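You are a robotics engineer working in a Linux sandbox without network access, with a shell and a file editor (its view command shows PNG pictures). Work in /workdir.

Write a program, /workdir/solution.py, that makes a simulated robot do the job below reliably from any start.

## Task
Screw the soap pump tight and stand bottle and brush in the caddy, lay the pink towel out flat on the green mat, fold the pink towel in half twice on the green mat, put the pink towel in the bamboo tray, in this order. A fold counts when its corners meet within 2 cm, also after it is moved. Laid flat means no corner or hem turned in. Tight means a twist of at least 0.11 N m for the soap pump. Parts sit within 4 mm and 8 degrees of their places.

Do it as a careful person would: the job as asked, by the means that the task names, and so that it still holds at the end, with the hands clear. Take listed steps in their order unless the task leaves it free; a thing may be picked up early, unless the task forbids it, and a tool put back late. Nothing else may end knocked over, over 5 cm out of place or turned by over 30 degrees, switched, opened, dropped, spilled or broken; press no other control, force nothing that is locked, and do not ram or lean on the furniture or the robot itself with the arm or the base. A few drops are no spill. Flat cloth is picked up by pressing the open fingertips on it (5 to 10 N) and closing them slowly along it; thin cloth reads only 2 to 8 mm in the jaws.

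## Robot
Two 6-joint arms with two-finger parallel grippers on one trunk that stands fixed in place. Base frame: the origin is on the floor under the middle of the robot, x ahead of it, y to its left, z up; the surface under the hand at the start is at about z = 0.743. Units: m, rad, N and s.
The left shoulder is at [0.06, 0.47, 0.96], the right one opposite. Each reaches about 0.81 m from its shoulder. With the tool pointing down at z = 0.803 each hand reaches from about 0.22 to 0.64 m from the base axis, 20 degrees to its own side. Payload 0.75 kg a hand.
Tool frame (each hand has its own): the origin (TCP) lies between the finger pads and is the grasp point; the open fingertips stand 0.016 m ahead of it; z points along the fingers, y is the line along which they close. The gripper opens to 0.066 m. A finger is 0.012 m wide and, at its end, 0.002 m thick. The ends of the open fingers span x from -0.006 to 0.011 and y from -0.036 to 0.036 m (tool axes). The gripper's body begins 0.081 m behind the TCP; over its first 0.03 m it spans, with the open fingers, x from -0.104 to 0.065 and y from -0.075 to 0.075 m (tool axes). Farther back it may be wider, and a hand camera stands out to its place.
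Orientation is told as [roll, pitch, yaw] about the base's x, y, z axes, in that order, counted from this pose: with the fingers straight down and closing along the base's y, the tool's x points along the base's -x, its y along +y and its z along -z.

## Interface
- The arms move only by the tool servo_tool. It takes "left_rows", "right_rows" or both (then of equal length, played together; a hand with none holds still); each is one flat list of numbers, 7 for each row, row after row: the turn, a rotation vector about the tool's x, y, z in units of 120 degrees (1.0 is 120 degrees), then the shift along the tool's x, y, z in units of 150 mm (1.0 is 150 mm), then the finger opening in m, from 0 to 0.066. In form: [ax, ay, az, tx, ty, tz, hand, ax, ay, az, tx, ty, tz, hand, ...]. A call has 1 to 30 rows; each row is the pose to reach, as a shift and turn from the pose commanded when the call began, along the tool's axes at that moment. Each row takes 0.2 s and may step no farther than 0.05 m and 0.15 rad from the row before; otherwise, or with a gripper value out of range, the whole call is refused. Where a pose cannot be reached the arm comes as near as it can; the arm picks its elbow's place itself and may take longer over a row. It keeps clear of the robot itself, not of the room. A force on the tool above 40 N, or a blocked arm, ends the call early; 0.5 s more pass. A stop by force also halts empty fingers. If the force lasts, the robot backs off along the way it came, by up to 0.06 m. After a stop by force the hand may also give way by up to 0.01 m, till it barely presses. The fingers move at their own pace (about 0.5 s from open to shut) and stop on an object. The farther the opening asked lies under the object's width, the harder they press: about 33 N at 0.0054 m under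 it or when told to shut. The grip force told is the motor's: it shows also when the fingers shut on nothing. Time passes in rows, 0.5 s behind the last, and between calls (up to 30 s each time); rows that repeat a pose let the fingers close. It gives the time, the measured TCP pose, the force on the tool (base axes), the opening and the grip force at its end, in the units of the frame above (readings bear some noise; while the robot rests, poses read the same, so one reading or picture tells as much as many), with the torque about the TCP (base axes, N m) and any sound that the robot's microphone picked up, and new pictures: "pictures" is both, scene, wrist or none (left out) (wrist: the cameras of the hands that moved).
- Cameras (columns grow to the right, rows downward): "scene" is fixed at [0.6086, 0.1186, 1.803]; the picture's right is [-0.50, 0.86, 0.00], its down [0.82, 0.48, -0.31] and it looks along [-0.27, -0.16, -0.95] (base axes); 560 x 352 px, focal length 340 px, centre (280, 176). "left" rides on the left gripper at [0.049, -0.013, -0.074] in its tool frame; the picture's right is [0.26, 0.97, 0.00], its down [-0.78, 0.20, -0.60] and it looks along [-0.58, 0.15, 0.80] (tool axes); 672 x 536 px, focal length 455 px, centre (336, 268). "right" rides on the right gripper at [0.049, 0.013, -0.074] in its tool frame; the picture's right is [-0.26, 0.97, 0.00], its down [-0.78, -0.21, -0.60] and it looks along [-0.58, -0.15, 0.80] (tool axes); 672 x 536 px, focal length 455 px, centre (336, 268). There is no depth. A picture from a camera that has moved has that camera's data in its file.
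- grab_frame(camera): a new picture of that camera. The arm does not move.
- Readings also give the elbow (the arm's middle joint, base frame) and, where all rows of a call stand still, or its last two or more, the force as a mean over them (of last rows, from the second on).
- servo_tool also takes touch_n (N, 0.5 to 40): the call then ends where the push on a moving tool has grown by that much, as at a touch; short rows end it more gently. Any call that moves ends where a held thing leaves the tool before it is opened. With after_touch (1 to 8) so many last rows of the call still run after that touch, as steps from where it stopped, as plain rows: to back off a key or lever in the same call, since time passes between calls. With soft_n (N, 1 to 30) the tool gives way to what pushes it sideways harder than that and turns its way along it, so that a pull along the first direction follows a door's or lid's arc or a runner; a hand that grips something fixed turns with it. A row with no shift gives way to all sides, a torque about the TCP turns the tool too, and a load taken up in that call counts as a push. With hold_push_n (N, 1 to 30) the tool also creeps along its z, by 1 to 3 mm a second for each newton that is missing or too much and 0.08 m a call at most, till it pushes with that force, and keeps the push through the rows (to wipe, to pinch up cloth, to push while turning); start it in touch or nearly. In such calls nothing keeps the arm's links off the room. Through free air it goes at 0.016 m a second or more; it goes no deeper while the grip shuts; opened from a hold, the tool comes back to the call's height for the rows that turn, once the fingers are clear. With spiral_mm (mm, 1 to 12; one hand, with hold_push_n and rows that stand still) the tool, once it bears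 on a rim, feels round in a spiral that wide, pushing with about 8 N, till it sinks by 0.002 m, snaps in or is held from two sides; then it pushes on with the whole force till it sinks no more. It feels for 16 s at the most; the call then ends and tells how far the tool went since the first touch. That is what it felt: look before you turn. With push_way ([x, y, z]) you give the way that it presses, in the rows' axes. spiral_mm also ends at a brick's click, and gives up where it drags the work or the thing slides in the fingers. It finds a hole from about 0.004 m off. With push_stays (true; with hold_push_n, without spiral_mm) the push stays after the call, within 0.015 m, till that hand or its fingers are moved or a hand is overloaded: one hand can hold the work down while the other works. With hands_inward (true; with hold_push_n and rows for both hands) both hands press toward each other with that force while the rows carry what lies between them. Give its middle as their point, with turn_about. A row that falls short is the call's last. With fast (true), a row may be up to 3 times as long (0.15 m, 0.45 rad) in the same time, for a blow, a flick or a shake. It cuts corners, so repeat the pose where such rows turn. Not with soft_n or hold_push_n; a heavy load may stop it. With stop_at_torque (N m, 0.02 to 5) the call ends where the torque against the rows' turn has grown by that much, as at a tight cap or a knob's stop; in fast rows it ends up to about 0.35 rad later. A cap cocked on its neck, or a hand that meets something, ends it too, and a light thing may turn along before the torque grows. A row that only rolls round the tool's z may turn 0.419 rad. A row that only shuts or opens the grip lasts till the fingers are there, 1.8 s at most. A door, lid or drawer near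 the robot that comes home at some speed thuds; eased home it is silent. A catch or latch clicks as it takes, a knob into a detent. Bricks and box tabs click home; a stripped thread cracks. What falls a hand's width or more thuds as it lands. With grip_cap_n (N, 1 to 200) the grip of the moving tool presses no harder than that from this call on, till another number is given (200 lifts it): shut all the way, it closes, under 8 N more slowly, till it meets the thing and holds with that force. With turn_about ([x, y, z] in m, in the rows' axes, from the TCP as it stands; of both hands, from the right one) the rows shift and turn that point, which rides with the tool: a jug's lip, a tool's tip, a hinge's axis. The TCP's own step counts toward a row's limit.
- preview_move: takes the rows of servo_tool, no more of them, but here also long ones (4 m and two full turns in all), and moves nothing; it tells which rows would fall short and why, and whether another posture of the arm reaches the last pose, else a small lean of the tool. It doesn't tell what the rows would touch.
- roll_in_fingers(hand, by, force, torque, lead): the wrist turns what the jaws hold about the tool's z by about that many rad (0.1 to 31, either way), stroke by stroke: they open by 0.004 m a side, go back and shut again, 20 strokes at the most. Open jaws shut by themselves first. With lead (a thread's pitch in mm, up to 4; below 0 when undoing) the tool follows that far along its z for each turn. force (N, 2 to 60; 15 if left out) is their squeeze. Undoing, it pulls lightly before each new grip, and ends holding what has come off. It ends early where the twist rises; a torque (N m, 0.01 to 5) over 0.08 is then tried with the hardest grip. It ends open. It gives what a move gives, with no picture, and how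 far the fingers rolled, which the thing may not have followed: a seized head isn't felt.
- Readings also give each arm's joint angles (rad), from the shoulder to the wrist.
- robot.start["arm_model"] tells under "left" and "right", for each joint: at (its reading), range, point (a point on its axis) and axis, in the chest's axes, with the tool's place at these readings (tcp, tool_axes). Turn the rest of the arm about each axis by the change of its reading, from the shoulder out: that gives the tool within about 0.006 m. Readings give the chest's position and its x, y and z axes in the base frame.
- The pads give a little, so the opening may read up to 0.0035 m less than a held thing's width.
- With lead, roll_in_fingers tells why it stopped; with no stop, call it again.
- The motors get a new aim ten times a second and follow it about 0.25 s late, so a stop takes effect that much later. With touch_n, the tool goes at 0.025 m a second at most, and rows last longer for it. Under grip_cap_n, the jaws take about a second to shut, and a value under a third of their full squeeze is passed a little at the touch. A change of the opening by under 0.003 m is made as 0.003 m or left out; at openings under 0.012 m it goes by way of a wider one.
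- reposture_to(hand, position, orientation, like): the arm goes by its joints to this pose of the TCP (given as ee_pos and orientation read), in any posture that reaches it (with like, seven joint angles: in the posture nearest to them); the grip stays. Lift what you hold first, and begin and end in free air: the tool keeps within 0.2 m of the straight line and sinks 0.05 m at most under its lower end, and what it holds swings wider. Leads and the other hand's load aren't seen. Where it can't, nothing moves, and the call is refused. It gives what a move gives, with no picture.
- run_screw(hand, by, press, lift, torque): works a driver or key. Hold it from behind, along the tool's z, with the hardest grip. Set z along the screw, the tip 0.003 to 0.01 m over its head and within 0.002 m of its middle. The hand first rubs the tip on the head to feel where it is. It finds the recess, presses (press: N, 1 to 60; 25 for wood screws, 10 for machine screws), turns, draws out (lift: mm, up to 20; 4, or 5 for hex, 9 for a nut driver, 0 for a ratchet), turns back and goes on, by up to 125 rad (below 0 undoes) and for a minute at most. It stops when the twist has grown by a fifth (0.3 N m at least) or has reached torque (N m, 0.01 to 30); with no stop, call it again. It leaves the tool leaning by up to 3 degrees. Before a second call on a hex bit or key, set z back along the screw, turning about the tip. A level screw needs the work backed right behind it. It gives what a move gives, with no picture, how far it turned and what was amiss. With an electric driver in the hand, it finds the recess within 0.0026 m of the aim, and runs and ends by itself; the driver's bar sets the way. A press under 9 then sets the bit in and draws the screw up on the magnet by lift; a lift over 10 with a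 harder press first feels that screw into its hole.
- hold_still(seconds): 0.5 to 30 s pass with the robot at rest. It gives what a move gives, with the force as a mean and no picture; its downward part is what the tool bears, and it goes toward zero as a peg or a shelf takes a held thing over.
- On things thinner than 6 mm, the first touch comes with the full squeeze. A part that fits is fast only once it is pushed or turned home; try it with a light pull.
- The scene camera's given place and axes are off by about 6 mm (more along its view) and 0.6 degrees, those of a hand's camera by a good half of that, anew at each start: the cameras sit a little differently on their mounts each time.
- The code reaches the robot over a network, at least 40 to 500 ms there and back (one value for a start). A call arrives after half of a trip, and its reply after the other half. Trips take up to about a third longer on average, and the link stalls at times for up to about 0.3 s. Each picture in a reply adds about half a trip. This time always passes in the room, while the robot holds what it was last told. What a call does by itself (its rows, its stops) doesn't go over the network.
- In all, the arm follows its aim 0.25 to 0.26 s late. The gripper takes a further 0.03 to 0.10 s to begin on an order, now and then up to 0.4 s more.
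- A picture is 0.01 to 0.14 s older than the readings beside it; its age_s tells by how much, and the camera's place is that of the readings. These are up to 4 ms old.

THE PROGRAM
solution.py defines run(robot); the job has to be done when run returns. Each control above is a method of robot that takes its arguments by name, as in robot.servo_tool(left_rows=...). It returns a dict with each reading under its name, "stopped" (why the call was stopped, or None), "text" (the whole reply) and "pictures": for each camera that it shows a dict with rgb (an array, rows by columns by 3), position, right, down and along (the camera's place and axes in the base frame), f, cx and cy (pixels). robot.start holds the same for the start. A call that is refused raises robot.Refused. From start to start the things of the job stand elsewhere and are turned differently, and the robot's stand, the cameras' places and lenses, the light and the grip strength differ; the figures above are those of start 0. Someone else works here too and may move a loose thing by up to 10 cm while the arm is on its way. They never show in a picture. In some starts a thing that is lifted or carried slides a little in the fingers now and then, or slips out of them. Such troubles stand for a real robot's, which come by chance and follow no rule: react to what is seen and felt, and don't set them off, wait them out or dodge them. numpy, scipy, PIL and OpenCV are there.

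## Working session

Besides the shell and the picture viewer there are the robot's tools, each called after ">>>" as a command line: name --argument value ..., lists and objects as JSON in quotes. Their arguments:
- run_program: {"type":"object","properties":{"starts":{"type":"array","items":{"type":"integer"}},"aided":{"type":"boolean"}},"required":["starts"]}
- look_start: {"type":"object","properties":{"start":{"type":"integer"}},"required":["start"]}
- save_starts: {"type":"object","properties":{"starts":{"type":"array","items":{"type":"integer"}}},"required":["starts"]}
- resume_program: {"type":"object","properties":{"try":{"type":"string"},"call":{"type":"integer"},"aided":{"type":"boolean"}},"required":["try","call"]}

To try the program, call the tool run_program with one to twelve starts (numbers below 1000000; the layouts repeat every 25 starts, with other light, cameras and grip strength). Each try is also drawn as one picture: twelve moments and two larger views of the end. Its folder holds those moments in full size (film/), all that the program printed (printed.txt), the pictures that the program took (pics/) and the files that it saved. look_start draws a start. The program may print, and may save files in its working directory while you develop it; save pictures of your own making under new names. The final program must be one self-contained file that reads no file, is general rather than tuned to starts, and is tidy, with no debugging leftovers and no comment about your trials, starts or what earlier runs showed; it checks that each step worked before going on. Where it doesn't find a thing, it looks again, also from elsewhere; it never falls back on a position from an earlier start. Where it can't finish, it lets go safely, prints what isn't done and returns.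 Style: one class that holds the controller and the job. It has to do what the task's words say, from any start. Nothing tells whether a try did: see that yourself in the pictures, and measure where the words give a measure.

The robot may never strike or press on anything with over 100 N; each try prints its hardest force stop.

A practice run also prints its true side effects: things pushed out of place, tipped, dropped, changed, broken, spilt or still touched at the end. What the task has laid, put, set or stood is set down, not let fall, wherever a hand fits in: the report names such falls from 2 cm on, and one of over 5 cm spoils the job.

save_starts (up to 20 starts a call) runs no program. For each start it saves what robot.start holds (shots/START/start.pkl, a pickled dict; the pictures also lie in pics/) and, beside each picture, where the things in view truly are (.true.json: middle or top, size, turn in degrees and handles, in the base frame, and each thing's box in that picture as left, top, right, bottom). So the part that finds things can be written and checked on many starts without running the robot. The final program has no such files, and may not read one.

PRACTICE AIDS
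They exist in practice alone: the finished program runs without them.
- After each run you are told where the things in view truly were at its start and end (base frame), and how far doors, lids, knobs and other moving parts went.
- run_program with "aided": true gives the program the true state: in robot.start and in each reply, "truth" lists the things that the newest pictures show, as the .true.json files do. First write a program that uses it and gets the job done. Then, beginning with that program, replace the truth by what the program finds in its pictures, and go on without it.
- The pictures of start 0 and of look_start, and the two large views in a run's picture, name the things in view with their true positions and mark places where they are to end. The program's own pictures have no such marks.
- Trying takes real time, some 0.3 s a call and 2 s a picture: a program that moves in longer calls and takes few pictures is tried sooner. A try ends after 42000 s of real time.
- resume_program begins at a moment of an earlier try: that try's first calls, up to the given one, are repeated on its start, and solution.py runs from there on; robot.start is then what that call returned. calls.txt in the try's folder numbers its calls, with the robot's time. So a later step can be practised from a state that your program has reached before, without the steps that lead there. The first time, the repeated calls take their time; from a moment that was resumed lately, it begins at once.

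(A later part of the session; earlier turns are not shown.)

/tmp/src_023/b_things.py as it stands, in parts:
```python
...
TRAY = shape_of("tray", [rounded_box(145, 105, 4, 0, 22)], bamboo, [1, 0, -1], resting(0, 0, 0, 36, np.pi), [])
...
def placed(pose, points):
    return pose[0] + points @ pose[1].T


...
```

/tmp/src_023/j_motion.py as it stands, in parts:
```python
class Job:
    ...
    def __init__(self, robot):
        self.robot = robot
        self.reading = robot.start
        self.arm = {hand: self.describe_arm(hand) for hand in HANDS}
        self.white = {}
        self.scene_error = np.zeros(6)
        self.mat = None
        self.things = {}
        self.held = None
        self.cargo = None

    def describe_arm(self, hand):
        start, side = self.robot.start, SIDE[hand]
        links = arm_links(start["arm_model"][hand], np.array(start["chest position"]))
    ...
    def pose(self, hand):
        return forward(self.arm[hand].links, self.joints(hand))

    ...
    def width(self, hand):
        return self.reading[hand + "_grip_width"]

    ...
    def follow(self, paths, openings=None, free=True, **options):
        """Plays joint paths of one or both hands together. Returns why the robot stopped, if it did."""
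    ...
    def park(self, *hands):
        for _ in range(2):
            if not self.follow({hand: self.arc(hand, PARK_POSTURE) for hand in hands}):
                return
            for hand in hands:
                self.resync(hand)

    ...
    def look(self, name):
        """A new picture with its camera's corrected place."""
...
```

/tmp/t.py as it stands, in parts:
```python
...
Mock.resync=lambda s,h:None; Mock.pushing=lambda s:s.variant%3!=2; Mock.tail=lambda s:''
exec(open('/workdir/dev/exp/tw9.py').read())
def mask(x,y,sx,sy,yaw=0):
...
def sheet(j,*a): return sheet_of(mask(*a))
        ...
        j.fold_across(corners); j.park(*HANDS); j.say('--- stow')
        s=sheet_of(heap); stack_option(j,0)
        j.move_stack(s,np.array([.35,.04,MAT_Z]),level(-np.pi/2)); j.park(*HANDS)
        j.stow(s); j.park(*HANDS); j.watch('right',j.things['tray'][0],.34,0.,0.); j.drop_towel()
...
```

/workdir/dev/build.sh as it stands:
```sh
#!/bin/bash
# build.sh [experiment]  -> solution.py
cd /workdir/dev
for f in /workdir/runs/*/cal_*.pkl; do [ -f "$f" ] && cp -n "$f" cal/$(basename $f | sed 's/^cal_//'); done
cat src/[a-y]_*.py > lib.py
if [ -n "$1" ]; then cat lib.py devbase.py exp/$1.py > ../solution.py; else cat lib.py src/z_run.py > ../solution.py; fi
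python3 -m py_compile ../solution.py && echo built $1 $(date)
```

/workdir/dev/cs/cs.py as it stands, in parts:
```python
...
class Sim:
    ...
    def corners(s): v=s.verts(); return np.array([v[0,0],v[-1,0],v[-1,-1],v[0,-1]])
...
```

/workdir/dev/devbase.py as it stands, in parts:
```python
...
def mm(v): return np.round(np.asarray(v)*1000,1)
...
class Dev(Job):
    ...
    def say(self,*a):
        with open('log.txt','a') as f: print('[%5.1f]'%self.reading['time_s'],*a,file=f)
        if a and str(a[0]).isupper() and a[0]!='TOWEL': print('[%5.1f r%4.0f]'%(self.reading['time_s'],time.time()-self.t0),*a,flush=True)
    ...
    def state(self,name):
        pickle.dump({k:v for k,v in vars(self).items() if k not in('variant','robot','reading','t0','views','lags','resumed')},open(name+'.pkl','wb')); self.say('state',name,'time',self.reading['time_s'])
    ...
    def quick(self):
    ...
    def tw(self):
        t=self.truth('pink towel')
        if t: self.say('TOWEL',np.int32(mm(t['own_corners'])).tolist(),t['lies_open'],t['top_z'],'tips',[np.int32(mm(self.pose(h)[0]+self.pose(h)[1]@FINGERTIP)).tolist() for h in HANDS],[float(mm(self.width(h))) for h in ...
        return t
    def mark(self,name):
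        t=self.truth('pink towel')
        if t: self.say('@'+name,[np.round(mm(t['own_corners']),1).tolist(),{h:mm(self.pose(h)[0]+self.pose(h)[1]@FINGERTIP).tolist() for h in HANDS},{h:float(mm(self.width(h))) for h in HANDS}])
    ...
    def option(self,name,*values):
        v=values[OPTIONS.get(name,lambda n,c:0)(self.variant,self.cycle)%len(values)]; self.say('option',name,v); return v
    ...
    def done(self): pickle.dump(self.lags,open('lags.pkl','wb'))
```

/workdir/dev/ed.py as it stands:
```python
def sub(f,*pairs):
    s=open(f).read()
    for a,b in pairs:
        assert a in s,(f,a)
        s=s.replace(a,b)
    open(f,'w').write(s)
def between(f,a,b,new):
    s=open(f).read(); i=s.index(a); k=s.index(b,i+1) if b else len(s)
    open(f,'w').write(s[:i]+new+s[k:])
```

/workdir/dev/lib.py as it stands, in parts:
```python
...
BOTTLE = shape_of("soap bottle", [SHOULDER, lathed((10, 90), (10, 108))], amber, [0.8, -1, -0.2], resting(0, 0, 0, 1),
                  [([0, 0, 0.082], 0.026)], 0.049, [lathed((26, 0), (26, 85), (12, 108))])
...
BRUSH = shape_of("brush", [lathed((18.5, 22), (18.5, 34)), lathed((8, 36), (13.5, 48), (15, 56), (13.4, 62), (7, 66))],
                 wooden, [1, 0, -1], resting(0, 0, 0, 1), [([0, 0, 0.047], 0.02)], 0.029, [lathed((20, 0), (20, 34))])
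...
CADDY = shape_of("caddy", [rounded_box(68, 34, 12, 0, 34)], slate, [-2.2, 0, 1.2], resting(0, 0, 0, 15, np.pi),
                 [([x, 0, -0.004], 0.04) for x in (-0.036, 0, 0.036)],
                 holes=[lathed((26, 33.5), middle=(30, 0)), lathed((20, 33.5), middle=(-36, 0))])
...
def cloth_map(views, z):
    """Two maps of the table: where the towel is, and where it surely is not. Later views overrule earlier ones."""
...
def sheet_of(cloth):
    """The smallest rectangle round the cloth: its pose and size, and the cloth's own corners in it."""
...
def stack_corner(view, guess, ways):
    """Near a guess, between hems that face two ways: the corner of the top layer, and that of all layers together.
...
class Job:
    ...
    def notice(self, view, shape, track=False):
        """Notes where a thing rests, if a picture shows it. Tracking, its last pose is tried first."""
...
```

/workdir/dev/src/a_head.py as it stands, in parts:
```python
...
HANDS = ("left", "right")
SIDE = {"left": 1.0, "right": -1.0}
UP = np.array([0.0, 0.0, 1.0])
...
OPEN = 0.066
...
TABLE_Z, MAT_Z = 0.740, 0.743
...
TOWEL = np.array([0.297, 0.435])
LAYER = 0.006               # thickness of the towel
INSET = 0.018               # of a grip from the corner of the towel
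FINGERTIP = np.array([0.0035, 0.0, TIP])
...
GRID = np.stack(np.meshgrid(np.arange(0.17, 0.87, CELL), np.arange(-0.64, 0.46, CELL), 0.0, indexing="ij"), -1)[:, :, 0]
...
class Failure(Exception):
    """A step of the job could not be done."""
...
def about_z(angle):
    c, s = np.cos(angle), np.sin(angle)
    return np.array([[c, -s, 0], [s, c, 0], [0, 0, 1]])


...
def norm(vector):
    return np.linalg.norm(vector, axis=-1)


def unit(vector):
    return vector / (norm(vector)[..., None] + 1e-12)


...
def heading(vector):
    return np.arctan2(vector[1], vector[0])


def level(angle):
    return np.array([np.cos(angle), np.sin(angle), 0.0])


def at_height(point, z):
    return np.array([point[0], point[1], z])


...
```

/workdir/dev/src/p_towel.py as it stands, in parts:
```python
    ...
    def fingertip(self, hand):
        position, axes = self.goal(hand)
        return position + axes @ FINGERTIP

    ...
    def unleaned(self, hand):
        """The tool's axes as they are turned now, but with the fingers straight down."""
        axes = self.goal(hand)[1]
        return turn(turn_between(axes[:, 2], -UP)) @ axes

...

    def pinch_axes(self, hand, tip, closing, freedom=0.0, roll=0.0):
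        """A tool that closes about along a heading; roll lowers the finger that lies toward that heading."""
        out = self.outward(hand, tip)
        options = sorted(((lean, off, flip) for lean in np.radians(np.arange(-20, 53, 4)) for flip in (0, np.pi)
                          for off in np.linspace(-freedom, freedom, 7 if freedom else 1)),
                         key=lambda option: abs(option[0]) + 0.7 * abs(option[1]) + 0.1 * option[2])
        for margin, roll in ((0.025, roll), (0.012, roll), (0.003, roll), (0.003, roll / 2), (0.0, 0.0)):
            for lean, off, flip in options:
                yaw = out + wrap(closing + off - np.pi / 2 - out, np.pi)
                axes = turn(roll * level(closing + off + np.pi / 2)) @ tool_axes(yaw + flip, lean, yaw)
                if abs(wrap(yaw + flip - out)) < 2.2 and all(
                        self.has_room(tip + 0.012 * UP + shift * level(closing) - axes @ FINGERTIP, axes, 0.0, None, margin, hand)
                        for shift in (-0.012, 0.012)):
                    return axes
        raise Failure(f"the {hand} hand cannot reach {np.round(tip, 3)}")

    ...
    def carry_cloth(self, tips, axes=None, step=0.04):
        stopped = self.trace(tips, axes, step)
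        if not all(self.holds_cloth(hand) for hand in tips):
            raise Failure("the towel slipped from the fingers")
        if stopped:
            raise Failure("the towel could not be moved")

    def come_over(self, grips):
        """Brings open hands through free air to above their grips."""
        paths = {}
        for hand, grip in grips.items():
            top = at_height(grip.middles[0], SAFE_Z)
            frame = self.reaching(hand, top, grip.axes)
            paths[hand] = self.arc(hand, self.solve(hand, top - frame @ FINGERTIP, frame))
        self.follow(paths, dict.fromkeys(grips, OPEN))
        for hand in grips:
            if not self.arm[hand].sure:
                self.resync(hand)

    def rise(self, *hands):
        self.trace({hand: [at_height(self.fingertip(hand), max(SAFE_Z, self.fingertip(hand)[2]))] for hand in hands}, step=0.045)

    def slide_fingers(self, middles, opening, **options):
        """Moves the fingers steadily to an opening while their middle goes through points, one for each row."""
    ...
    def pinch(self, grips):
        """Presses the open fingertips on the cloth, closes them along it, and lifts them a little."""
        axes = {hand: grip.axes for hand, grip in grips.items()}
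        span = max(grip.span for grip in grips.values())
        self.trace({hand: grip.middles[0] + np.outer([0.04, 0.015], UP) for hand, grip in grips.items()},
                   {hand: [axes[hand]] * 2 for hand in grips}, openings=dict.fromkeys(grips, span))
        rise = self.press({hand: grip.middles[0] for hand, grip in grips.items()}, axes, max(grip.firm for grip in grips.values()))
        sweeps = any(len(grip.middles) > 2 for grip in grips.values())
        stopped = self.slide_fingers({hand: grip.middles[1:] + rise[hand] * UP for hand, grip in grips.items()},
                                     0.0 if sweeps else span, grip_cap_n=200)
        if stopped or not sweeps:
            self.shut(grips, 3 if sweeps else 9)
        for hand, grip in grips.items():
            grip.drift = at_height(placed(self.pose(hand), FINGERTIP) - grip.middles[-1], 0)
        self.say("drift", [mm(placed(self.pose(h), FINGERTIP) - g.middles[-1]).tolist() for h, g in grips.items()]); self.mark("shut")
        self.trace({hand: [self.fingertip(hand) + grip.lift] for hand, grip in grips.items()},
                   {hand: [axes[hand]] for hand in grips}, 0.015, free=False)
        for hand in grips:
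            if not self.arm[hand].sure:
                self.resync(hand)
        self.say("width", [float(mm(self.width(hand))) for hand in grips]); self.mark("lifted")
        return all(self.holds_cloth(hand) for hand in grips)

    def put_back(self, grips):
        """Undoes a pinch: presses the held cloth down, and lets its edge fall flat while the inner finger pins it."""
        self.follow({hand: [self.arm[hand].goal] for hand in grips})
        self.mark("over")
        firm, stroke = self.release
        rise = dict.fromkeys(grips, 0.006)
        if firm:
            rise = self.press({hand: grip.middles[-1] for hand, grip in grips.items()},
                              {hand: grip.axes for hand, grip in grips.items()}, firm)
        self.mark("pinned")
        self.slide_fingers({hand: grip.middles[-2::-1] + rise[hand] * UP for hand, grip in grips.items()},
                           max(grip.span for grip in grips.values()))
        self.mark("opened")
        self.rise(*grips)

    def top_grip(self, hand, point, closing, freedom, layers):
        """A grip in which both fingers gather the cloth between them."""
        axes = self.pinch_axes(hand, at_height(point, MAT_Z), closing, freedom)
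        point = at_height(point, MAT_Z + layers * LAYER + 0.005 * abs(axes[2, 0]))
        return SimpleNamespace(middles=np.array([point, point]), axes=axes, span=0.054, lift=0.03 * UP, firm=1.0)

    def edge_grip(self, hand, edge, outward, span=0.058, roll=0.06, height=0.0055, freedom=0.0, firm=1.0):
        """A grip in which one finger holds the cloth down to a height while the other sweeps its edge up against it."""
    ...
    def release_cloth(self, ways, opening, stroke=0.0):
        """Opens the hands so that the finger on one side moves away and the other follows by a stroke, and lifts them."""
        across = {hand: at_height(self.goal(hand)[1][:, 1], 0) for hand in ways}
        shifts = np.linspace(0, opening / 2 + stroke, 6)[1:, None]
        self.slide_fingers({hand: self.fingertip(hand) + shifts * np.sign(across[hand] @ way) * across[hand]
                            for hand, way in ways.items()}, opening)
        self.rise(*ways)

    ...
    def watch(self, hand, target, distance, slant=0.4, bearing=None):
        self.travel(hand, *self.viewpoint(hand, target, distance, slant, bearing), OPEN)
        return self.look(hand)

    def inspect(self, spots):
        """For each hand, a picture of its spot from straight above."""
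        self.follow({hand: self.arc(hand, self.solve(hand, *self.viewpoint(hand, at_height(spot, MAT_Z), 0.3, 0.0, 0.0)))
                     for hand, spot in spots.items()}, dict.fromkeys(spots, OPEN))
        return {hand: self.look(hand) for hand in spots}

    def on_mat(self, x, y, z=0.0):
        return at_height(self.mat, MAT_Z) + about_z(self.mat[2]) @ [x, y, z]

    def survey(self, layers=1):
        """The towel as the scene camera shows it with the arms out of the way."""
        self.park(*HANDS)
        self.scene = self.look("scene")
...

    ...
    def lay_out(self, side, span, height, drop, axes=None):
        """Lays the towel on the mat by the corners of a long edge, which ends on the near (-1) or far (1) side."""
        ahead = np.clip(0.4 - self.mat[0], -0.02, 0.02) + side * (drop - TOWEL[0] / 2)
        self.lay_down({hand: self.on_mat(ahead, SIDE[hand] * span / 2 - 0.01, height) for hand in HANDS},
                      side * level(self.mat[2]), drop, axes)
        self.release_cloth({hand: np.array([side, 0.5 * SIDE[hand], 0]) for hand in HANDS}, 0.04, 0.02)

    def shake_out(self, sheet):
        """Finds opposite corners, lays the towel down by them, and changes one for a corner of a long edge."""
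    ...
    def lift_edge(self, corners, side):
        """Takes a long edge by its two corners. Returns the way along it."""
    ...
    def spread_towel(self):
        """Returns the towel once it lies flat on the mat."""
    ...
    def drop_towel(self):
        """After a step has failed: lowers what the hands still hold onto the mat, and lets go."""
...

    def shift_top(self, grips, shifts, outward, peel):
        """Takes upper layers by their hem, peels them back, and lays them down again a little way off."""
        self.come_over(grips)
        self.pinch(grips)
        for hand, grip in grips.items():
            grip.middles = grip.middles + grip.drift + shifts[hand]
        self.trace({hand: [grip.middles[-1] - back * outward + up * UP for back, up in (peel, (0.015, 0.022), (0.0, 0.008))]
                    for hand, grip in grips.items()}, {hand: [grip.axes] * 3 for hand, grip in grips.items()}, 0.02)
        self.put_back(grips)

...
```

```bash
cd /workdir/dev; mkdir -p /tmp/src_024; cp src/*.py /tmp/src_024/; python3 - <<'EOF'
from ed import *
f='src/p_towel.py'
between(f,'    def shift_top(',None,'''    def measure_fold(self, bases, ways, layers):
        """Looks down on the corners of a fold, whose lower layers were seen before it was made.

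        Returns for each the corner of all layers together, and how far the top layer lies inside the lower one."""
        found = {}
        for hand, view in self.inspect(bases).items():
            base = at_height(bases[hand], MAT_Z + 0.75 * layers * LAYER)
            top, outer = stack_corner(view, base - 0.005 * ways[hand].sum(0), ways[hand])
            seen, known = ways[hand] @ (outer - top), ways[hand] @ (base - top)
            found[hand] = outer, np.where(seen > layers * LAYER / 2, seen, np.minimum(known, seen))
            self.say("gap", hand, view.n, [mm(v).tolist() for v in (top, outer, base, seen, known, found[hand][1])])
        self.mark("check")
        return found

    def fold_long(self, sheet):
        """Carries the far corners over onto the near ones. Returns the near edge's corners."""
        first = self.lift_edge({hand: sheet.corners[1, SIDE[hand]] for hand in HANDS}, 1)
        along, middle = unit(sheet.corners[-1, 1] - sheet.corners[-1, -1]), (sheet.corners[-1, 1] + sheet.corners[-1, -1]) / 2
        across, paths = np.cross(along, UP), {}
        for hand in HANDS:
            start = self.fingertip(hand)
            end = middle + (SIDE[hand] * (0.214 - INSET) - 0.006) * along + (0.053 if self.laid_by > 0 else 0.043) * across
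            paths[hand] = [at_height(start + share * (end - start), MAT_Z + height)
                           for share, height in ((0.3, 0.085), (0.55, 0.095), (0.8, 0.06), (0.95, 0.028), (1, 0.018))]
        swing = about_z(heading(along) - heading(first))
        self.carry_cloth(paths, {hand: [swing @ self.unleaned(hand)] * 5 for hand in HANDS}, 0.02)
        self.mark("rough")
        self.release_cloth(dict.fromkeys(HANDS, -across), 0.05)
        found = self.measure_fold({hand: middle + SIDE[hand] * TOWEL[1] / 2 * along + 0.005 * across for hand in HANDS},
                                  {hand: np.array([-across, SIDE[hand] * along]) for hand in HANDS}, 2)
        return {hand: corner for hand, (corner, _) in found.items()}

    def fold_across(self, corners):
        """Carries the left end of the doubled towel over onto its right end."""
        along = unit(corners["left"] - corners["right"])
        across = np.cross(along, UP)
        inset, roll, height, stroke, low = self.option("fold2", (0.055, 0.17, 0.0115, 0.027, 0.028))
        grips = {"left": self.edge_grip("left", corners["left"] + inset * across - 0.002 * along, along, 0.058, roll, height)}
        self.park("right")
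        self.come_over(grips)
        if not self.pinch(grips):
            raise Failure("the towel could not be picked up")
        axes = self.unleaned("left")
        apex = np.array([self.fingertip("left")[0], 0.235, MAT_Z + 0.22])
        self.carry_cloth({"left": [at_height(self.fingertip("left"), MAT_Z + 0.14), apex, apex - 0.06 * along - 0.02 * UP]},
                         {"left": [axes] * 3}, 0.025)
        base = sheet_of(cloth_map([self.look("scene")], MAT_Z + LAYER)[0] & (GRID[..., 1] < 0.06))
        ways, axes = -base.axes.T[[1, 0]], about_z(heading(base.axes[:, 1]) - heading(along)) @ axes
        corner = base.corners[-1, -1] + 0.003 * ways.sum(0)
        self.say("base", mm(corner), mm(base.size)); self.mark("apex")
        end = at_height(corner - np.array([0.046, inset + 0.003]) @ ways, MAT_Z + low)
        self.carry_cloth({"left": [end - 0.03 * ways[0] + 0.025 * UP, end, end]}, {"left": [axes] * 3}, 0.02)
        self.follow({"left": [self.arm["left"].goal]})
        self.mark("rough")
        self.release_cloth({"left": ways[0]}, self.width("left") + 0.03, stroke)
        self.park("left")
        return self.measure_fold({"right": corner}, {"right": ways}, 4)["right"][0]

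    def move_stack(self, sheet, middle, way):
        """Takes the folded towel by its four corners, and lays it round a point with its open end facing one way."""
        ways, corner = -sheet.axes.T[[1, 0]], sheet.corners[-1, -1]
        corner = self.measure_fold({"right": corner}, {"right": ways}, 4)["right"][0]
        kind, depth, firm, lean = self.how
        if kind == "squeeze":
            point = at_height(corner - depth * unit(ways.sum(0)), MAT_Z)
            axes = self.pinch_axes("right", point, heading(ways[0] - ways[1]))
            grip = SimpleNamespace(middles=np.array([point, point]), axes=axes, span=OPEN, lift=0.025 * (UP - 0.3 * unit(ways.sum(0))), firm=firm)
        else:
            grip = self.edge_grip("right", corner - np.array([0.003, depth]) @ ways, ways[0], OPEN, lean, 0.016, firm=firm)
        self.say("corner", mm(corner), mm(grip.middles[-1])); self.mark("before")
        self.come_over({"right": grip})
        if not self.pinch({"right": grip}):
            raise Failure("the towel could not be picked up")
        self.look("right")
        here, swing = at_height(grip.middles[-1], MAT_Z), about_z(heading(way) - heading(ways[0]))
        pull, drop = unit(here - sheet.middle), 0.135 + norm(here - sheet.middle)
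        self.carry_cloth({"right": [here - back * pull + rise * UP for back, rise in ((0.12, 0.16), (0.18, drop + 0.04))]},
                         {"right": [grip.axes] * 2}, 0.025)
        self.mark("hanging")
        grip.axes, grip.middles, pull = swing @ grip.axes, middle + (grip.middles - sheet.middle) @ swing.T, swing @ pull
        end = grip.middles[-1]
        self.carry_cloth({"right": [at_height(end, middle[2]) - back * pull + up * UP for back, up in
                                    ((drop, drop + 0.04), (drop - 0.005, drop - 0.005), (0.03, 0.035))] + [end + 0.006 * UP]},
                         {"right": [grip.axes] * 4}, 0.025)
        self.mark("over")
        if kind == "squeeze":
            self.slide_fingers({"right": [end + 0.004 * UP] * 5}, 0.058)
        else:
            self.release_cloth({"right": way}, self.width("right") + 0.03, 0.025)
        self.mark("opened")
        self.rise("right")

    def stow(self, sheet):
        if not (self.notice(self.look("scene"), TRAY)
                or self.notice(self.watch("right", self.on_mat(0, -0.39), 0.45, 0.1, 0.0), TRAY)):
            raise Failure("the tray was not found")
        floor, frame = self.things[TRAY.name]
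        way = frame[:, 0] * np.sign(frame[0, 0])
        self.move_stack(sheet, floor + 0.006 * UP - 0.006 * way, way)
''')
between(f,'    def put_back(','    def top_grip(','')
sub(f,('''        self.release_cloth({hand: np.array([side, 0.5 * SIDE[hand], 0]) for hand in HANDS}, 0.04, 0.02)
''','''        self.release_cloth({hand: np.array([side, 0.5 * SIDE[hand], 0]) for hand in HANDS}, 0.04, 0.02)
        self.laid_by = side
'''),('''        for hand, grip in grips.items():
            grip.drift = at_height(placed(self.pose(hand), FINGERTIP) - grip.middles[-1], 0)
''',''))
sub('src/j_motion.py',('''        self.cargo = None

    def describe''','''        self.cargo = None
        self.laid_by = -1

    def describe'''))
EOF
grep -n "def fit_outline" -A3 src/b_things.py; grep -n "TRAY" src/b_things.py; cat src/b_things.py | sed -n 1,75p
```

```text
137:def fit_outline(view, shape, pose, spread, hidden=False, reach=0.008):
138-    """Moves a shape's pose until its outline lies on the edges in a picture.
139-
140-    Returns the pose and the share of the visible outline that met an edge."""
68:TRAY = shape_of("tray", [rounded_box(145, 105, 4, 0, 22)], bamboo, [1, 0, -1], resting(0, 0, 0, 36, np.pi), [])
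69:SHAPES = {shape.name: shape for shape in (CADDY, FILLED, BOTTLE, DISPENSER, BRUSH, PUMP, TRAY)}
196:        if not (0.2 < spot[0] < 0.84 and (-0.6 if shape is TRAY else -0.27) < spot[1] < 0.62 and 0.4 < np.count_nonzero(drawn) / area < 2.5):
# ---------------------------------------------------------------- the small things in pictures

def lathed(*rings, middle=(0.0, 0.0)):
    """Points of a convex round body, from rings of (radius, height) in millimetres."""
    around = np.array([level(angle) for angle in np.linspace(0, 2 * np.pi, 24, endpoint=False)])
    return np.vstack([radius * around + [*middle, height] for radius, height in rings]) / 1000


def rounded_box(half_x, half_y, radius, bottom, top, x=0.0):
    return np.vstack([lathed((radius, bottom), (radius, top), middle=(x + i * (half_x - radius), k * (half_y - radius)))
                      for i in (-1, 1) for k in (-1, 1)])


def black(bright, red, blue):
    neutral = (np.abs(red) < 0.14) & (np.abs(red + blue - 0.04) < 0.2)
    return [neutral & (bright < limit) for limit in (0.3, 0.4, 0.5, 0.62, 0.76, 0.92)]


def slate(bright, red, blue):
    neutral = (np.abs(red) < 0.16) & (np.abs(red + blue - 0.06) < 0.18)
    return [neutral & (bright * np.exp(4 * (red - blue)) < limit) for limit in (0.36, 0.45, 0.55, 0.66, 0.78, 0.92)]


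def amber(bright, red, blue):
    return [(red - blue > 2 * limit) & (red > limit) & (blue < -0.03) & (bright < 0.9) for limit in (0.13, 0.2, 0.28)]


def wooden(bright, red, blue):
    return [(red - blue > limit) & (red > 0.08) & (red < 0.34) & (red + blue < 0) & (bright > 0.45) for limit in (0.3, 0.42)]


def bamboo(bright, red, blue):
    return [(red - blue > limit) & (red > 0.05) & (red + blue < 0.05) & (bright > 0.15) for limit in (0.3, 0.42, 0.54)]


def resting(height, tilt, roll, count, period=2 * np.pi):
    """The poses in which a thing can rest on the table, turned in so many steps."""
    return [(height * UP, about_z(period * k / count) @ about_y(tilt) @ about_z(roll)) for k in range(count)]


def shape_of(name, parts, masks, contrast, poses, columns, width=0.0, bulk=(), holes=(), cover=()):
    """A thing as convex parts, with how its colour stands out and the poses in which it rests.

    Columns (middle, radius) enclose it; bulk is more of it in other colours; cover may hide the parts."""
    return SimpleNamespace(name=name, parts=parts, masks=masks, contrast=contrast, poses=poses, columns=columns,
                           width=width, bulk=list(bulk), holes=holes, cover=cover, middle=np.vstack(parts).mean(0))


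SHOULDER = lathed((25, 69), (25, 78), (22.8, 85.5), (17.2, 90.5), (12, 94))
BOTTLE = shape_of("soap bottle", [SHOULDER, lathed((10, 90), (10, 108))], amber, [0.8, -1, -0.2], resting(0, 0, 0, 1),
                  [([0, 0, 0.082], 0.026)], 0.049, [lathed((26, 0), (26, 85), (12, 108))])
DISPENSER = shape_of("soap bottle with its pump", [SHOULDER], amber, BOTTLE.contrast, BOTTLE.poses,
                     [([0, 0, 0.112], 0.028)], 0.031, BOTTLE.bulk + [lathed((17, 90), (17, 140))],
                     cover=[lathed((17, 93), (17, 116), (11, 138))])
BRUSH = shape_of("brush", [lathed((18.5, 22), (18.5, 34)), lathed((8, 36), (13.5, 48), (15, 56), (13.4, 62), (7, 66))],
                 wooden, [1, 0, -1], resting(0, 0, 0, 1), [([0, 0, 0.047], 0.02)], 0.029, [lathed((20, 0), (20, 34))])
PUMP = shape_of("soap pump", [lathed((15.7, 0), (15.7, 17), (13.5, 21)), lathed((4.5, 20), (4.5, 36)),
                              lathed((9.7, 33.7), (9.7, 42.8)), rounded_box(13.4, 3, 1, 36.8, 41.8, 13.4)],
                black, [0, -1, 0], resting(0, 0, 0, 12) + resting(0.0195, 1.79, 1.32, 18) + resting(0.0195, 1.79, -1.32, 18),
                [([0, 0, 0.012], 0.02), ([0.012, 0, 0.035], 0.016)], 0.031)
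ROUND_PUMP = shape_of("pump without its nozzle", PUMP.parts[:-1], black, PUMP.contrast, [], [])
CADDY = shape_of("caddy", [rounded_box(68, 34, 12, 0, 34)], slate, [-2.2, 0, 1.2], resting(0, 0, 0, 15, np.pi),
                 [([x, 0, -0.004], 0.04) for x in (-0.036, 0, 0.036)],
                 holes=[lathed((26, 33.5), middle=(30, 0)), lathed((20, 33.5), middle=(-36, 0))])
IN_HOLE = [lathed((26.5, 30), (26.5, 93), (17, 102), (17, 124), (11, 146), middle=(30, 0))]
FILLED = shape_of("caddy with the bottle", CADDY.parts, slate, CADDY.contrast, resting(0, 0, 0, 30),
                  CADDY.columns + [([0.03, 0, 0.12], 0.028)], bulk=IN_HOLE, holes=CADDY.holes[1:], cover=IN_HOLE)
TRAY = shape_of("tray", [rounded_box(145, 105, 4, 0, 22)], bamboo, [1, 0, -1], resting(0, 0, 0, 36, np.pi), [])
SHAPES = {shape.name: shape for shape in (CADDY, FILLED, BOTTLE, DISPENSER, BRUSH, PUMP, TRAY)}
HOLES = {DISPENSER.name: np.array([0.030, 0, 0.034]), BRUSH.name: np.array([-0.036, 0, 0.034])}
NECK = np.array([0, 0, 0.108])
SCREWED = np.array([0, 0, 0.096])   # the pump's lower rim over the bottle's foot
COLLAR_GRIP = 0.0215        # of the TCP over the pump's lower rim
# How far a fit may stray from a pose (shift and turn): seen from afar, from close by, and in the fingers.
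ON_TABLE = np.array([0.008, 0.008, 0.0008, 0.003, 0.003, 0.2])
```

```bash
cd /workdir/dev; cat > exp/tw10.py <<'EOF'
def true_corners(j): return np.array(j.truths['pink towel']['own_corners'])
def report(j,name):
    C=true_corners(j)[j.order]; D=norm(C[:,None,:2]-C[:,:2]); j.say(name,mm(D.max()),np.int32(mm(C-C[0])).tolist()); return D.max()
def stack_option(j,k):
    j.how=[('squeeze',.026,.5,0),('squeeze',.034,.5,0),('edge',.028,.6,.4),('squeeze',.03,.5,0)][(j.variant+k+j.cycle)%4]; j.say('stack',j.how)
def side_look(j,sheet):
    j.say('side'); j.watch('right',sheet.corners[-1,-1]+.012*UP,.24,1.05,1.35)
def towel(j):
    global lies_flat
    real=lies_flat; t=[0]
    lies_flat=lambda s: real(s) or (j.reading['time_s']>t[0]+260 and s.area>.96*TOWEL.prod())
    for attempt in range(9):
        try:
            t[0]=j.reading['time_s']
            sheet=j.spread_towel(); j.say('FLAT',j.truths['pink towel']['lies_open'],j.laid_by); j.state('flat%d'%j.cycle)
            C=true_corners(j); j.order=[int(np.argmax(C[:,:2]@w)) for w in ([-1,-1],[1,-1],[1,1],[-1,1])]; j.say('order',j.order); j.mark('flat')
            corners=j.fold_long(sheet); j.state('fold1_%d'%j.cycle)
            C=true_corners(j)[j.order]; j.say('FOLD1',np.int32(mm([C[2]-C[3],C[1]-C[0]])).tolist())
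            j.fold_across(corners); sheet=j.survey(4); e=report(j,'FOLD2'); j.state('fold2_%d'%j.cycle)
            for k in range(3):
                if e>.045: raise Failure('spoilt')
                if k<2: side_look(j,sheet)
                stack_option(j,k); j.move_stack(sheet,np.array([.35,.04,MAT_Z]),level(-np.pi/2)); sheet=j.survey(4); e=report(j,'MOVED'); j.mark('moved')
            stack_option(j,3); j.stow(sheet); j.survey(4); report(j,'TRAY'); j.mark('moved')
            j.watch('right',j.things['tray'][0],.34,0.,0.); j.cycle+=1
            if time.time()-j.t0>j.cap-1200: return
        except Failure as e:
            j.say('RETRY',e); j.tw(); j.cycle+=1
            j.drop_towel()
def run(robot):
    j=Dev(robot); j.cap=5000; j.quick()
    try:
        scene=j.look('scene')
        for s in (BOTTLE,BRUSH,CADDY): j.notice(scene,s)
        towel(j)
    except Failure as e: j.say('FAIL',e)
    except TimeUp: j.say('TIMEUP')
    j.done()
EOF
python3 - <<'EOF'
from ed import *
sub('src/p_towel.py',('''self.mark("shut")
''','''self.mark("shut"); [self.look(h) for h in grips if len(grips) == 1]
'''),('''        self.mark("opened")
''','''        self.mark("opened"); self.look("right")
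'''))
sub('/tmp/t.py',("exp/tw9.py","exp/tw10.py"),("""        s=sheet_of(heap); stack_option(j,0)
""","""        s=sheet_of(heap); j.cycle=0; stack_option(j,0); side_look(j,s)
"""))
EOF
./build.sh tw10; python3 /tmp/t.py 99; python3 /tmp/t.py 0 | sed -n '/--- fold$/,$p' | cut -c1-170 | head -120
```

```text
built tw10 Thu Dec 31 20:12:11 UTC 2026
0 303 maxstep [np.float64(0.23), np.float64(0.25)]
1 303 maxstep [np.float64(0.24), np.float64(0.25)]
2 297 maxstep [np.float64(0.21), np.float64(0.25)]
3 303 maxstep [np.float64(0.25), np.float64(0.23)]
4 301 maxstep [np.float64(0.23), np.float64(0.25)]
5 303 maxstep [np.float64(0.24), np.float64(0.25)]
6 297 maxstep [np.float64(0.22), np.float64(0.25)]
7 302 maxstep [np.float64(0.22), np.float64(0.23)]
8 303 maxstep [np.float64(0.23), np.float64(0.25)]
9 303 maxstep [np.float64(0.24), np.float64(0.25)]
10 297 maxstep [np.float64(0.21), np.float64(0.25)]
11 304 maxstep [np.float64(0.25), np.float64(0.23)]
12 303 maxstep [np.float64(0.23), np.float64(0.25)]
13 302 maxstep [np.float64(0.24), np.float64(0.25)]
14 297 maxstep [np.float64(0.22), np.float64(0.25)]
15 304 maxstep [np.float64(0.22), np.float64(0.23)]
[155.5] --- fold
[159.6] left 17 tip [520.6 180.7 940. ] lean 3 q [ 0.553  0.809  0.655  0.033  1.727 -0.982] maxstep 0.08
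[159.6] right 16 tip [ 532.8 -214.   940. ] lean 3 q [ 0.491  0.77   0.727  0.027  1.698 -1.108] maxstep 0.08
[161.5] left 6 tip [520.6 180.7 761.8] lean 3 q [ 0.553  0.942  1.006  0.035  1.243 -0.999] maxstep 0.12
[161.5] right 6 tip [ 532.8 -214.   761.8] lean 3 q [ 0.491  0.919  1.053  0.028  1.224 -1.121] maxstep 0.11
[162.8] left 3 tip [520.6 180.7 741.3] lean 3 q [ 0.553  0.978  1.009  0.035  1.205 -1.   ] maxstep 0.01
[162.8] right 3 tip [ 532.8 -214.   741.4] lean 3 q [ 0.491  0.955  1.055  0.029  1.186 -1.122] maxstep 0.01
[162.8] press [-0.5 -0.3] rise [-5.5 -5.3] [[0.0, 0.0, 5.0], [0.0, 0.0, 5.0]]
[165.9] left 12 tip [491.7 179.8 742.6] lean 3 q [ 0.583  0.886  1.19   0.038  1.115 -0.975] maxstep 0.02
[165.9] right 12 tip [ 503.9 -214.9  742.8] lean 3 q [ 0.516  0.86   1.241  0.031  1.094 -1.101] maxstep 0.02
[165.9] drift [[0.0, 0.0, -0.9], [0.0, -0.0, -0.7]]
[167.2] left 3 tip [461.7 178.9 772.6] lean 3 q [ 0.617  0.752  1.341  0.041  1.096 -0.942] maxstep 0.05
[167.2] right 3 tip [ 473.9 -215.8  772.8] lean 3 q [ 0.544  0.722  1.399  0.034  1.073 -1.074] maxstep 0.06
[167.2] width [3.0, 3.0]
[170.3] left 12 tip [290.4 167.2 761. ] lean 0 q [ 0.926  0.456  1.966  0.     0.719 -0.614] maxstep 0.07
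[170.3] right 12 tip [ 302.6 -224.6  761. ] lean 0 q [ 0.799  0.38   2.114  0.     0.648 -0.803] maxstep 0.08
[172.4] left 7 tip [265.4 166.5 761. ] lean 0 q [ 0.981  0.426  2.024  0.     0.691 -0.559] maxstep 0.01
[172.4] right 7 tip [ 277.6 -225.3  761. ] lean 0 q [ 0.851  0.343  2.184  0.     0.614 -0.75 ] maxstep 0.01
[173.9] left 4 tip [265.4 166.5 940. ] lean 0 q [ 0.981  0.088  1.813  0.     1.24  -0.559] maxstep 0.14
[173.9] right 4 tip [ 277.6 -225.3  940. ] lean 0 q [ 0.851 -0.035  1.965  0.     1.211 -0.75 ] maxstep 0.15
[177.2] left 13 tip [235.3 191.2 942.4] lean 37 q [0.692 0.218 1.786 0.487 1.57  0.533] maxstep 0.08
[177.2] right 13 tip [ 248.8 -238.9  942.4] lean 37 q [0.572 0.167 1.859 0.434 1.598 0.427] maxstep 0.09
[178.0] gap left 0 [[264.9, 184.0, 752.0], [246.8, 188.4, 752.0], [251.6, 193.6, 752.0], [18.0, 5.0], [13.0, 10.0], [18.0, 5.0]]
[178.0] gap right 0 [[277.7, -230.8, 752.0], [259.9, -236.4, 752.0], [265.1, -241.2, 752.0], [18.0, 5.0], [13.0, 10.0], [18.0, 5.0]]
[178.0] --- fold2
[180.9] right 11 tip [ 269.5 -584.4 1061.5] lean 5 q [-0.5  -0.45  1.95  0.    1.55  0.  ] maxstep 0.10
[182.6] left 5 tip [302.4 168.5 940. ] lean 10 q [0.825 0.064 1.855 0.125 1.097 0.806] maxstep 0.09
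[184.5] left 6 tip [302.4 168.5 764.6] lean 10 q [0.825 0.406 2.061 0.212 0.556 0.682] maxstep 0.10
[185.6] left 2 tip [302.4 168.5 746.3] lean 10 q [0.825 0.456 2.063 0.231 0.505 0.66 ] maxstep 0.03
[185.6] press [1.8] rise [-3.3] [[0.0, 0.0, 5.0]]
[188.7] left 12 tip [303.3 140.  753. ] lean 10 q [0.874 0.483 1.971 0.197 0.562 0.744] maxstep 0.01
[188.7] drift [[0.0, -0.0, 3.5]]
[190.4] left 3 tip [304.2 110.  783. ] lean 10 q [0.919 0.465 1.859 0.156 0.685 0.836] maxstep 0.04
[190.4] width [3.0]
[193.7] left 13 tip [306.1 175.  943. ] lean 0 q [0.869 0.137 1.738 0.    1.267 0.9  ] maxstep 0.12
[194.1] base [253.7 -72.3 743. ] [151.5 131.3]
[197.6] left 14 tip [311.7 -26.3 771. ] lean 0 q [1.096 0.933 0.991 0.    1.218 1.096] maxstep 0.10
[198.5] left 1 tip [311.7 -26.3 771. ] lean 0 q [1.096 0.933 0.991 0.    1.218 1.096] maxstep 0.00
[200.6] left 7 tip [311.7 -69.8 771. ] lean 3 q [1.129 1.076 0.705 0.    1.307 1.129] maxstep 0.09
[202.1] left 4 tip [311.7 -69.8 940. ] lean 12 q [1.129 0.776 0.73  0.001 1.426 1.129] maxstep 0.10
[208.0] left 26 tip [ 269.6  584.4 1061.5] lean 5 q [-0.5  -0.45  1.95  0.    1.55  0.  ] maxstep 0.06
[212.3] right 18 tip [237.4 -70.  942.4] lean 37 q [0.884 0.493 1.354 0.559 1.615 0.767] maxstep 0.08
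[212.7] gap right 0 [[263.7, -59.3, 761.0], [258.7, -77.3, 761.0], [253.7, -72.3, 761.0], [18.0, 5.0], [13.0, 10.0], [18.0, 5.0]]
[217.0] left 1 tip [ 269.6  584.4 1061.5] lean 5 q [-0.5  -0.45  1.95  0.    1.55  0.  ] maxstep 0.00
[217.0] right 18 tip [ 269.5 -584.4 1061.5] lean 5 q [-0.5  -0.45  1.95  0.    1.55  0.  ] maxstep 0.08
[217.0] --- stow
[217.0] stack ('squeeze', 0.026, 0.5, 0)
[217.0] side
[221.1] right 17 tip [ 226.1 -194.7  923.6] lean 25 q [ 0.823 -0.221  2.296  0.444  0.81  -0.91 ] maxstep 0.08
[222.6] right 4 tip [ 226.1 -194.7  810.2] lean 25 q [ 0.823  0.082  2.453  0.839  0.431 -1.385] maxstep 0.18
[226.5] right 14 tip [240.4 -67.  942.4] lean 37 q [0.883 0.508 1.33  0.559 1.624 0.772] maxstep 0.15
[226.9] gap right 0 [[266.7, -56.3, 761.0], [261.7, -74.3, 761.0], [256.7, -69.3, 761.0], [18.0, 5.0], [13.0, 10.0], [18.0, 5.0]]
[226.9] corner [261.7 -74.3 761. ] [280.1 -55.9 743. ]
[229.0] right 7 tip [280.1 -55.9 940. ] lean 16 q [1.048 0.654 0.967 0.073 1.791 0.269] maxstep 0.07
[230.9] right 6 tip [280.1 -55.9 758. ] lean 16 q [1.048 0.863 1.212 0.074 1.338 0.236] maxstep 0.09
[232.0] right 2 tip [280.1 -55.9 741. ] lean 16 q [1.048 0.896 1.211 0.074 1.306 0.233] maxstep 0.02
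[232.0] press [3.] rise [-2.] [[0.0, 0.0, 5.0]]
[233.3] right 3 tip [280.1 -55.9 743.9] lean 16 q [1.048 0.89  1.211 0.074 1.311 0.234] maxstep 0.01
[236.4] drift [[-0.0, 0.0, 5.9]]
[237.9] right 2 tip [285.4 -50.6 768.9] lean 16 q [1.044 0.868 1.16  0.072 1.384 0.236] maxstep 0.04
[237.9] width [3.0]
[241.4] right 12 tip [ 363.9  103.4 1025.3] lean 33 q [1.049 0.717 0.646 0.106 1.212 0.221] maxstep 0.09
[246.3] right 21 tip [300.1 -54.9 749. ] lean 16 q [1.017 0.918 1.133 0.065 1.362 0.209] maxstep 0.14
[248.4] right 7 tip [300.1 -54.9 747. ] lean 16 q [1.017 0.922 1.133 0.065 1.359 0.209] maxstep 0.00
[250.3] right 4 tip [300.1 -54.9 940. ] lean 0 q [1.045 0.459 1.266 0.    1.416 0.259] maxstep 0.14
[255.0] left 1 tip [ 269.6  584.4 1061.5] lean 5 q [-0.5  -0.45  1.95  0.    1.55  0.  ] maxstep 0.00
[255.0] right 20 tip [ 269.5 -584.4 1061.5] lean 5 q [-0.5  -0.45  1.95  0.    1.55  0.  ] maxstep 0.08
[259.7] right 18 tip [240.4 -67.  942.4] lean 37 q [0.883 0.508 1.33  0.559 1.624 0.772] maxstep 0.08
[260.1] gap right 0 [[266.7, -56.3, 761.0], [261.7, -74.3, 761.0], [256.7, -69.3, 761.0], [18.0, 5.0], [13.0, 10.0], [18.0, 5.0]]
[260.1] corner [261.7 -74.3 761. ] [280.1 -55.9 743. ]
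[262.2] right 7 tip [280.1 -55.9 940. ] lean 16 q [1.048 0.654 0.967 0.073 1.791 0.269] maxstep 0.07
[264.1] right 6 tip [280.1 -55.9 758. ] lean 16 q [1.048 0.863 1.212 0.074 1.338 0.236] maxstep 0.09
[265.2] right 2 tip [280.1 -55.9 741. ] lean 16 q [1.048 0.896 1.211 0.074 1.306 0.233] maxstep 0.02
[265.2] press [3.] rise [-2.] [[0.0, 0.0, 5.0]]
[266.5] right 3 tip [280.1 -55.9 743.9] lean 16 q [1.048 0.89  1.211 0.074 1.311 0.234] maxstep 0.01
[269.6] drift [[-0.0, 0.0, 5.9]]
[271.1] right 2 tip [285.4 -50.6 768.9] lean 16 q [1.044 0.868 1.16  0.072 1.384 0.236] maxstep 0.04
[271.1] width [3.0]
[274.6] right 12 tip [ 363.9  103.4 1025.3] lean 33 q [1.049 0.717 0.646 0.106 1.212 0.221] maxstep 0.09
[282.5] right 36 tip [ 458.9 -444.9  755. ] lean 16 q [ 0.194  0.45   2.061 -0.477  0.522 -1.76 ] maxstep 0.14
[284.6] right 7 tip [ 458.9 -444.9  753. ] lean 16 q [ 0.194  0.456  2.061 -0.481  0.517 -1.755] maxstep 0.01
[286.5] right 4 tip [ 458.9 -444.9  940. ] lean 0 q [ 0.069  0.175  1.697 -0.     1.27  -2.287] maxstep 0.24
[291.6] left 1 tip [ 269.6  584.4 1061.5] lean 5 q [-0.5  -0.45  1.95  0.    1.55  0.  ] maxstep 0.00
[291.6] right 22 tip [ 269.5 -584.4 1061.5] lean 5 q [-0.5  -0.45  1.95  0.    1.55  0.  ] maxstep 0.10
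[293.7] right 7 tip [ 353.7 -392.6  982.4] lean 37 q [0.12  0.267 1.573 0.206 1.908 0.078] maxstep 0.10
[296.5] left 1 tip [ 269.6  584.4 1061.5] lean 0 q [-0.5   -0.384  1.897 -0.     1.629  0.   ] maxstep 0.08
[297.4] left 1 tip [ 269.6  584.4 1061.5] lean 5 q [-0.5  -0.45  1.95  0.    1.55  0.  ] maxstep 0.08
[300.4] right 4 tip [ 353.7 -392.6  982.4] lean 0 q [ 0.255 -0.148  1.943  0.     1.346  0.206] maxstep 0.14
[302.5] right 7 tip [ 269.5 -584.4 1061.5] lean 5 q [-0.5  -0.45  1.95  0.    1.55  0.  ] maxstep 0.11
0 303 maxstep [np.float64(0.23), np.float64(0.25)]
1 303 maxstep [np.float64(0.24), np.float64(0.25)]
2 297 maxstep [np.float64(0.21), np.float64(0.25)]
3 303 maxstep [np.float64(0.25), np.float64(0.23)]
4 301 maxstep [np.float64(0.23), np.float64(0.25)]
5 303 maxstep [np.float64(0.24), np.float64(0.25)]
6 297 maxstep [np.float64(0.22), np.float64(0.25)]
7 302 maxstep [np.float64(0.22), np.float64(0.23)]
8 303 maxstep [np.float64(0.23), np.float64(0.25)]
9 303 maxstep [np.float64(0.24), np.float64(0.25)]
10 297 maxstep [np.float64(0.21), np.float64(0.25)]
11 304 maxstep [np.float64(0.25), np.float64(0.23)]
12 303 maxstep [np.float64(0.23), np.float64(0.25)]
13 302 maxstep [np.float64(0.24), np.float64(0.25)]
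14 297 maxstep [np.float64(0.22), np.float64(0.25)]
15 304 maxstep [np.float64(0.22), np.float64(0.23)]/workdir/dev/mock.py:26: RuntimeWarning: invalid value encountered in arccos
  P,R=s.goal(h); s.say(h,len(p)-1,'tip',mm(P+R@FINGERTIP),'lean %.0f'%np.degrees(np.arccos(-R[2,2])),'q',p[-1],'maxstep %.2f'%np.abs(np.diff(p,axis=0)).max())
/workdir/dev/mock.py:26: RuntimeWarning: invalid value encountered in arccos
  P,R=s.goal(h); s.say(h,len(p)-1,'tip',mm(P+R@FINGERTIP),'lean %.0f'%np.degrees(np.arccos(-R[2,2])),'q',p[-1],'maxstep %.2f'%np.abs(np.diff(p,axis=0)).max())
```

```bash
cd /workdir/dev; grep -n "def gripper_points" -A14 src/b_things.py; python3 - <<'EOF'
from ed import *
sub('src/p_towel.py',("def pinch_axes(self, hand, tip, closing, freedom=0.0, roll=0.0):","def pinch_axes(self, hand, tip, closing, freedom=0.0, roll=0.0, margin=0.025):"),
("for margin, roll in ((0.025, roll), (0.012, roll), (0.003, roll), (0.003, roll / 2), (0.0, 0.0)):","for margin, roll in ((margin, roll), (margin / 2, roll), (0.003, roll), (0.003, roll / 2), (0.0, 0.0)):"),
("heading(ways[0] - ways[1]))","heading(ways[0] - ways[1]), margin=0.008)"))
EOF
./build.sh tw10; python3 /tmp/t.py 0 2>/dev/null| sed -n '/--- stow$/,$p' | cut -c1-170 | head -24;  python3 /tmp/t.py 99 | tail -16 | cut -c1-100
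```

```text
96:def gripper_points(opening):
97-    """Points on the fingers, the body and the camera of a gripper (tool axes)."""
98-    fingers = [[x, side * (opening / 2 + y), TIP - h] for h in np.arange(0, 0.095, 0.012) for side in (1, -1)
99-               for x in (-0.003 - 0.37 * h, 0.009 + 0.2 * h) for y in (0, 0.002 + 0.42 * h)]
100-    body = [[x, y, z] for x in np.linspace(-0.104, 0.065, 8) for y in np.linspace(-0.075, 0.075, 7) for z in (-0.081, -0.13)]
101-    return np.array(fingers + body + [[x, y, -0.062] for x in (0.04, 0.065) for y in (-0.03, 0, 0.03)])
102-
103-
104-def hulls(view, parts):
105-    """For each convex part, the points that make its outline in a picture, and their pixels."""
106-    for part in parts:
107-        pixels = project(view, part).astype(np.float32)
108-        order = cv2.convexHull(pixels, returnPoints=False)[:, 0]
109-        yield part[order], pixels[order]
110-
built tw10 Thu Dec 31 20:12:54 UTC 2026
[217.0] --- stow
[217.0] stack ('squeeze', 0.026, 0.5, 0)
[217.0] side
[221.1] right 17 tip [ 226.1 -194.7  923.6] lean 25 q [ 0.823 -0.221  2.296  0.444  0.81  -0.91 ] maxstep 0.08
[222.6] right 4 tip [ 226.1 -194.7  810.2] lean 25 q [ 0.823  0.082  2.453  0.839  0.431 -1.385] maxstep 0.18
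[226.5] right 14 tip [240.4 -67.  942.4] lean 37 q [0.883 0.508 1.33  0.559 1.624 0.772] maxstep 0.15
[226.9] gap right 0 [[266.7, -56.3, 761.0], [261.7, -74.3, 761.0], [256.7, -69.3, 761.0], [18.0, 5.0], [13.0, 10.0], [18.0, 5.0]]
[226.9] corner [261.7 -74.3 761. ] [280.1 -55.9 743. ]
[229.2] right 8 tip [280.1 -55.9 940. ] lean 0 q [1.08  0.421 1.328 0.    1.393 0.295] maxstep 0.07
[231.1] right 6 tip [280.1 -55.9 758. ] lean 0 q [1.08  0.676 1.549 0.    0.917 0.295] maxstep 0.09
[232.2] right 2 tip [280.1 -55.9 741. ] lean 0 q [ 1.08   0.711  1.55  -0.     0.88   0.295] maxstep 0.02
[232.2] press [3.] rise [-2.] [[0.0, 0.0, 5.0]]
[233.5] right 3 tip [280.1 -55.9 743.9] lean 0 q [ 1.08   0.705  1.55  -0.     0.886  0.295] maxstep 0.01
[236.6] drift [[0.0, -0.0, 5.9]]
[238.1] right 2 tip [285.4 -50.6 768.9] lean 0 q [ 1.076  0.674  1.508 -0.     0.96   0.29 ] maxstep 0.04
[238.1] width [3.0]
[241.6] right 12 tip [ 363.9  103.4 1025.3] lean 33 q [1.082 0.704 0.67  0.001 1.191 0.296] maxstep 0.16
[246.1] right 19 tip [300.1 -54.9 749. ] lean 0 q [ 1.045  0.723  1.493 -0.     0.926  0.259] maxstep 0.13
[248.2] right 7 tip [300.1 -54.9 747. ] lean 0 q [ 1.045  0.727  1.493 -0.     0.922  0.259] maxstep 0.00
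[250.1] right 4 tip [300.1 -54.9 940. ] lean 0 q [ 1.045  0.459  1.266 -0.     1.416  0.259] maxstep 0.14
[254.8] left 1 tip [ 269.6  584.4 1061.5] lean 5 q [-0.5  -0.45  1.95  0.    1.55  0.  ] maxstep 0.00
[254.8] right 20 tip [ 269.5 -584.4 1061.5] lean 5 q [-0.5  -0.45  1.95  0.    1.55  0.  ] maxstep 0.08
[259.5] right 18 tip [240.4 -67.  942.4] lean 37 q [0.883 0.508 1.33  0.559 1.624 0.772] maxstep 0.08
[259.9] gap right 0 [[266.7, -56.3, 761.0], [261.7, -74.3, 761.0], [256.7, -69.3, 761.0], [18.0, 5.0], [13.0, 10.0], [18.0, 5.0]]
0 302 maxstep [np.float64(0.23), np.float64(0.25)]
1 303 maxstep [np.float64(0.24), np.float64(0.25)]
2 297 maxstep [np.float64(0.21), np.float64(0.25)]
3 303 maxstep [np.float64(0.25), np.float64(0.23)]
4 301 maxstep [np.float64(0.23), np.float64(0.25)]
5 303 maxstep [np.float64(0.24), np.float64(0.25)]
6 297 maxstep [np.float64(0.22), np.float64(0.25)]
7 302 maxstep [np.float64(0.22), np.float64(0.23)]
8 303 maxstep [np.float64(0.23), np.float64(0.25)]
9 302 maxstep [np.float64(0.24), np.float64(0.25)]
10 297 maxstep [np.float64(0.21), np.float64(0.25)]
11 303 maxstep [np.float64(0.25), np.float64(0.23)]
12 303 maxstep [np.float64(0.23), np.float64(0.25)]
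13 302 maxstep [np.float64(0.24), np.float64(0.25)]
14 297 maxstep [np.float64(0.22), np.float64(0.25)]
15 303 maxstep [np.float64(0.22), np.float64(0.23)]/workdir/dev/mock.py:26: RuntimeWarning: invalid value encountered in arccos
  P,R=s.goal(h); s.say(h,len(p)-1,'tip',mm(P+R@FINGERTIP),'lean %.0f'%np.degrees(np.arccos(-R[2,2])),'q',p[-1],'maxstep %.2f'%np.abs(np.diff(p,axis=0)).max())
```

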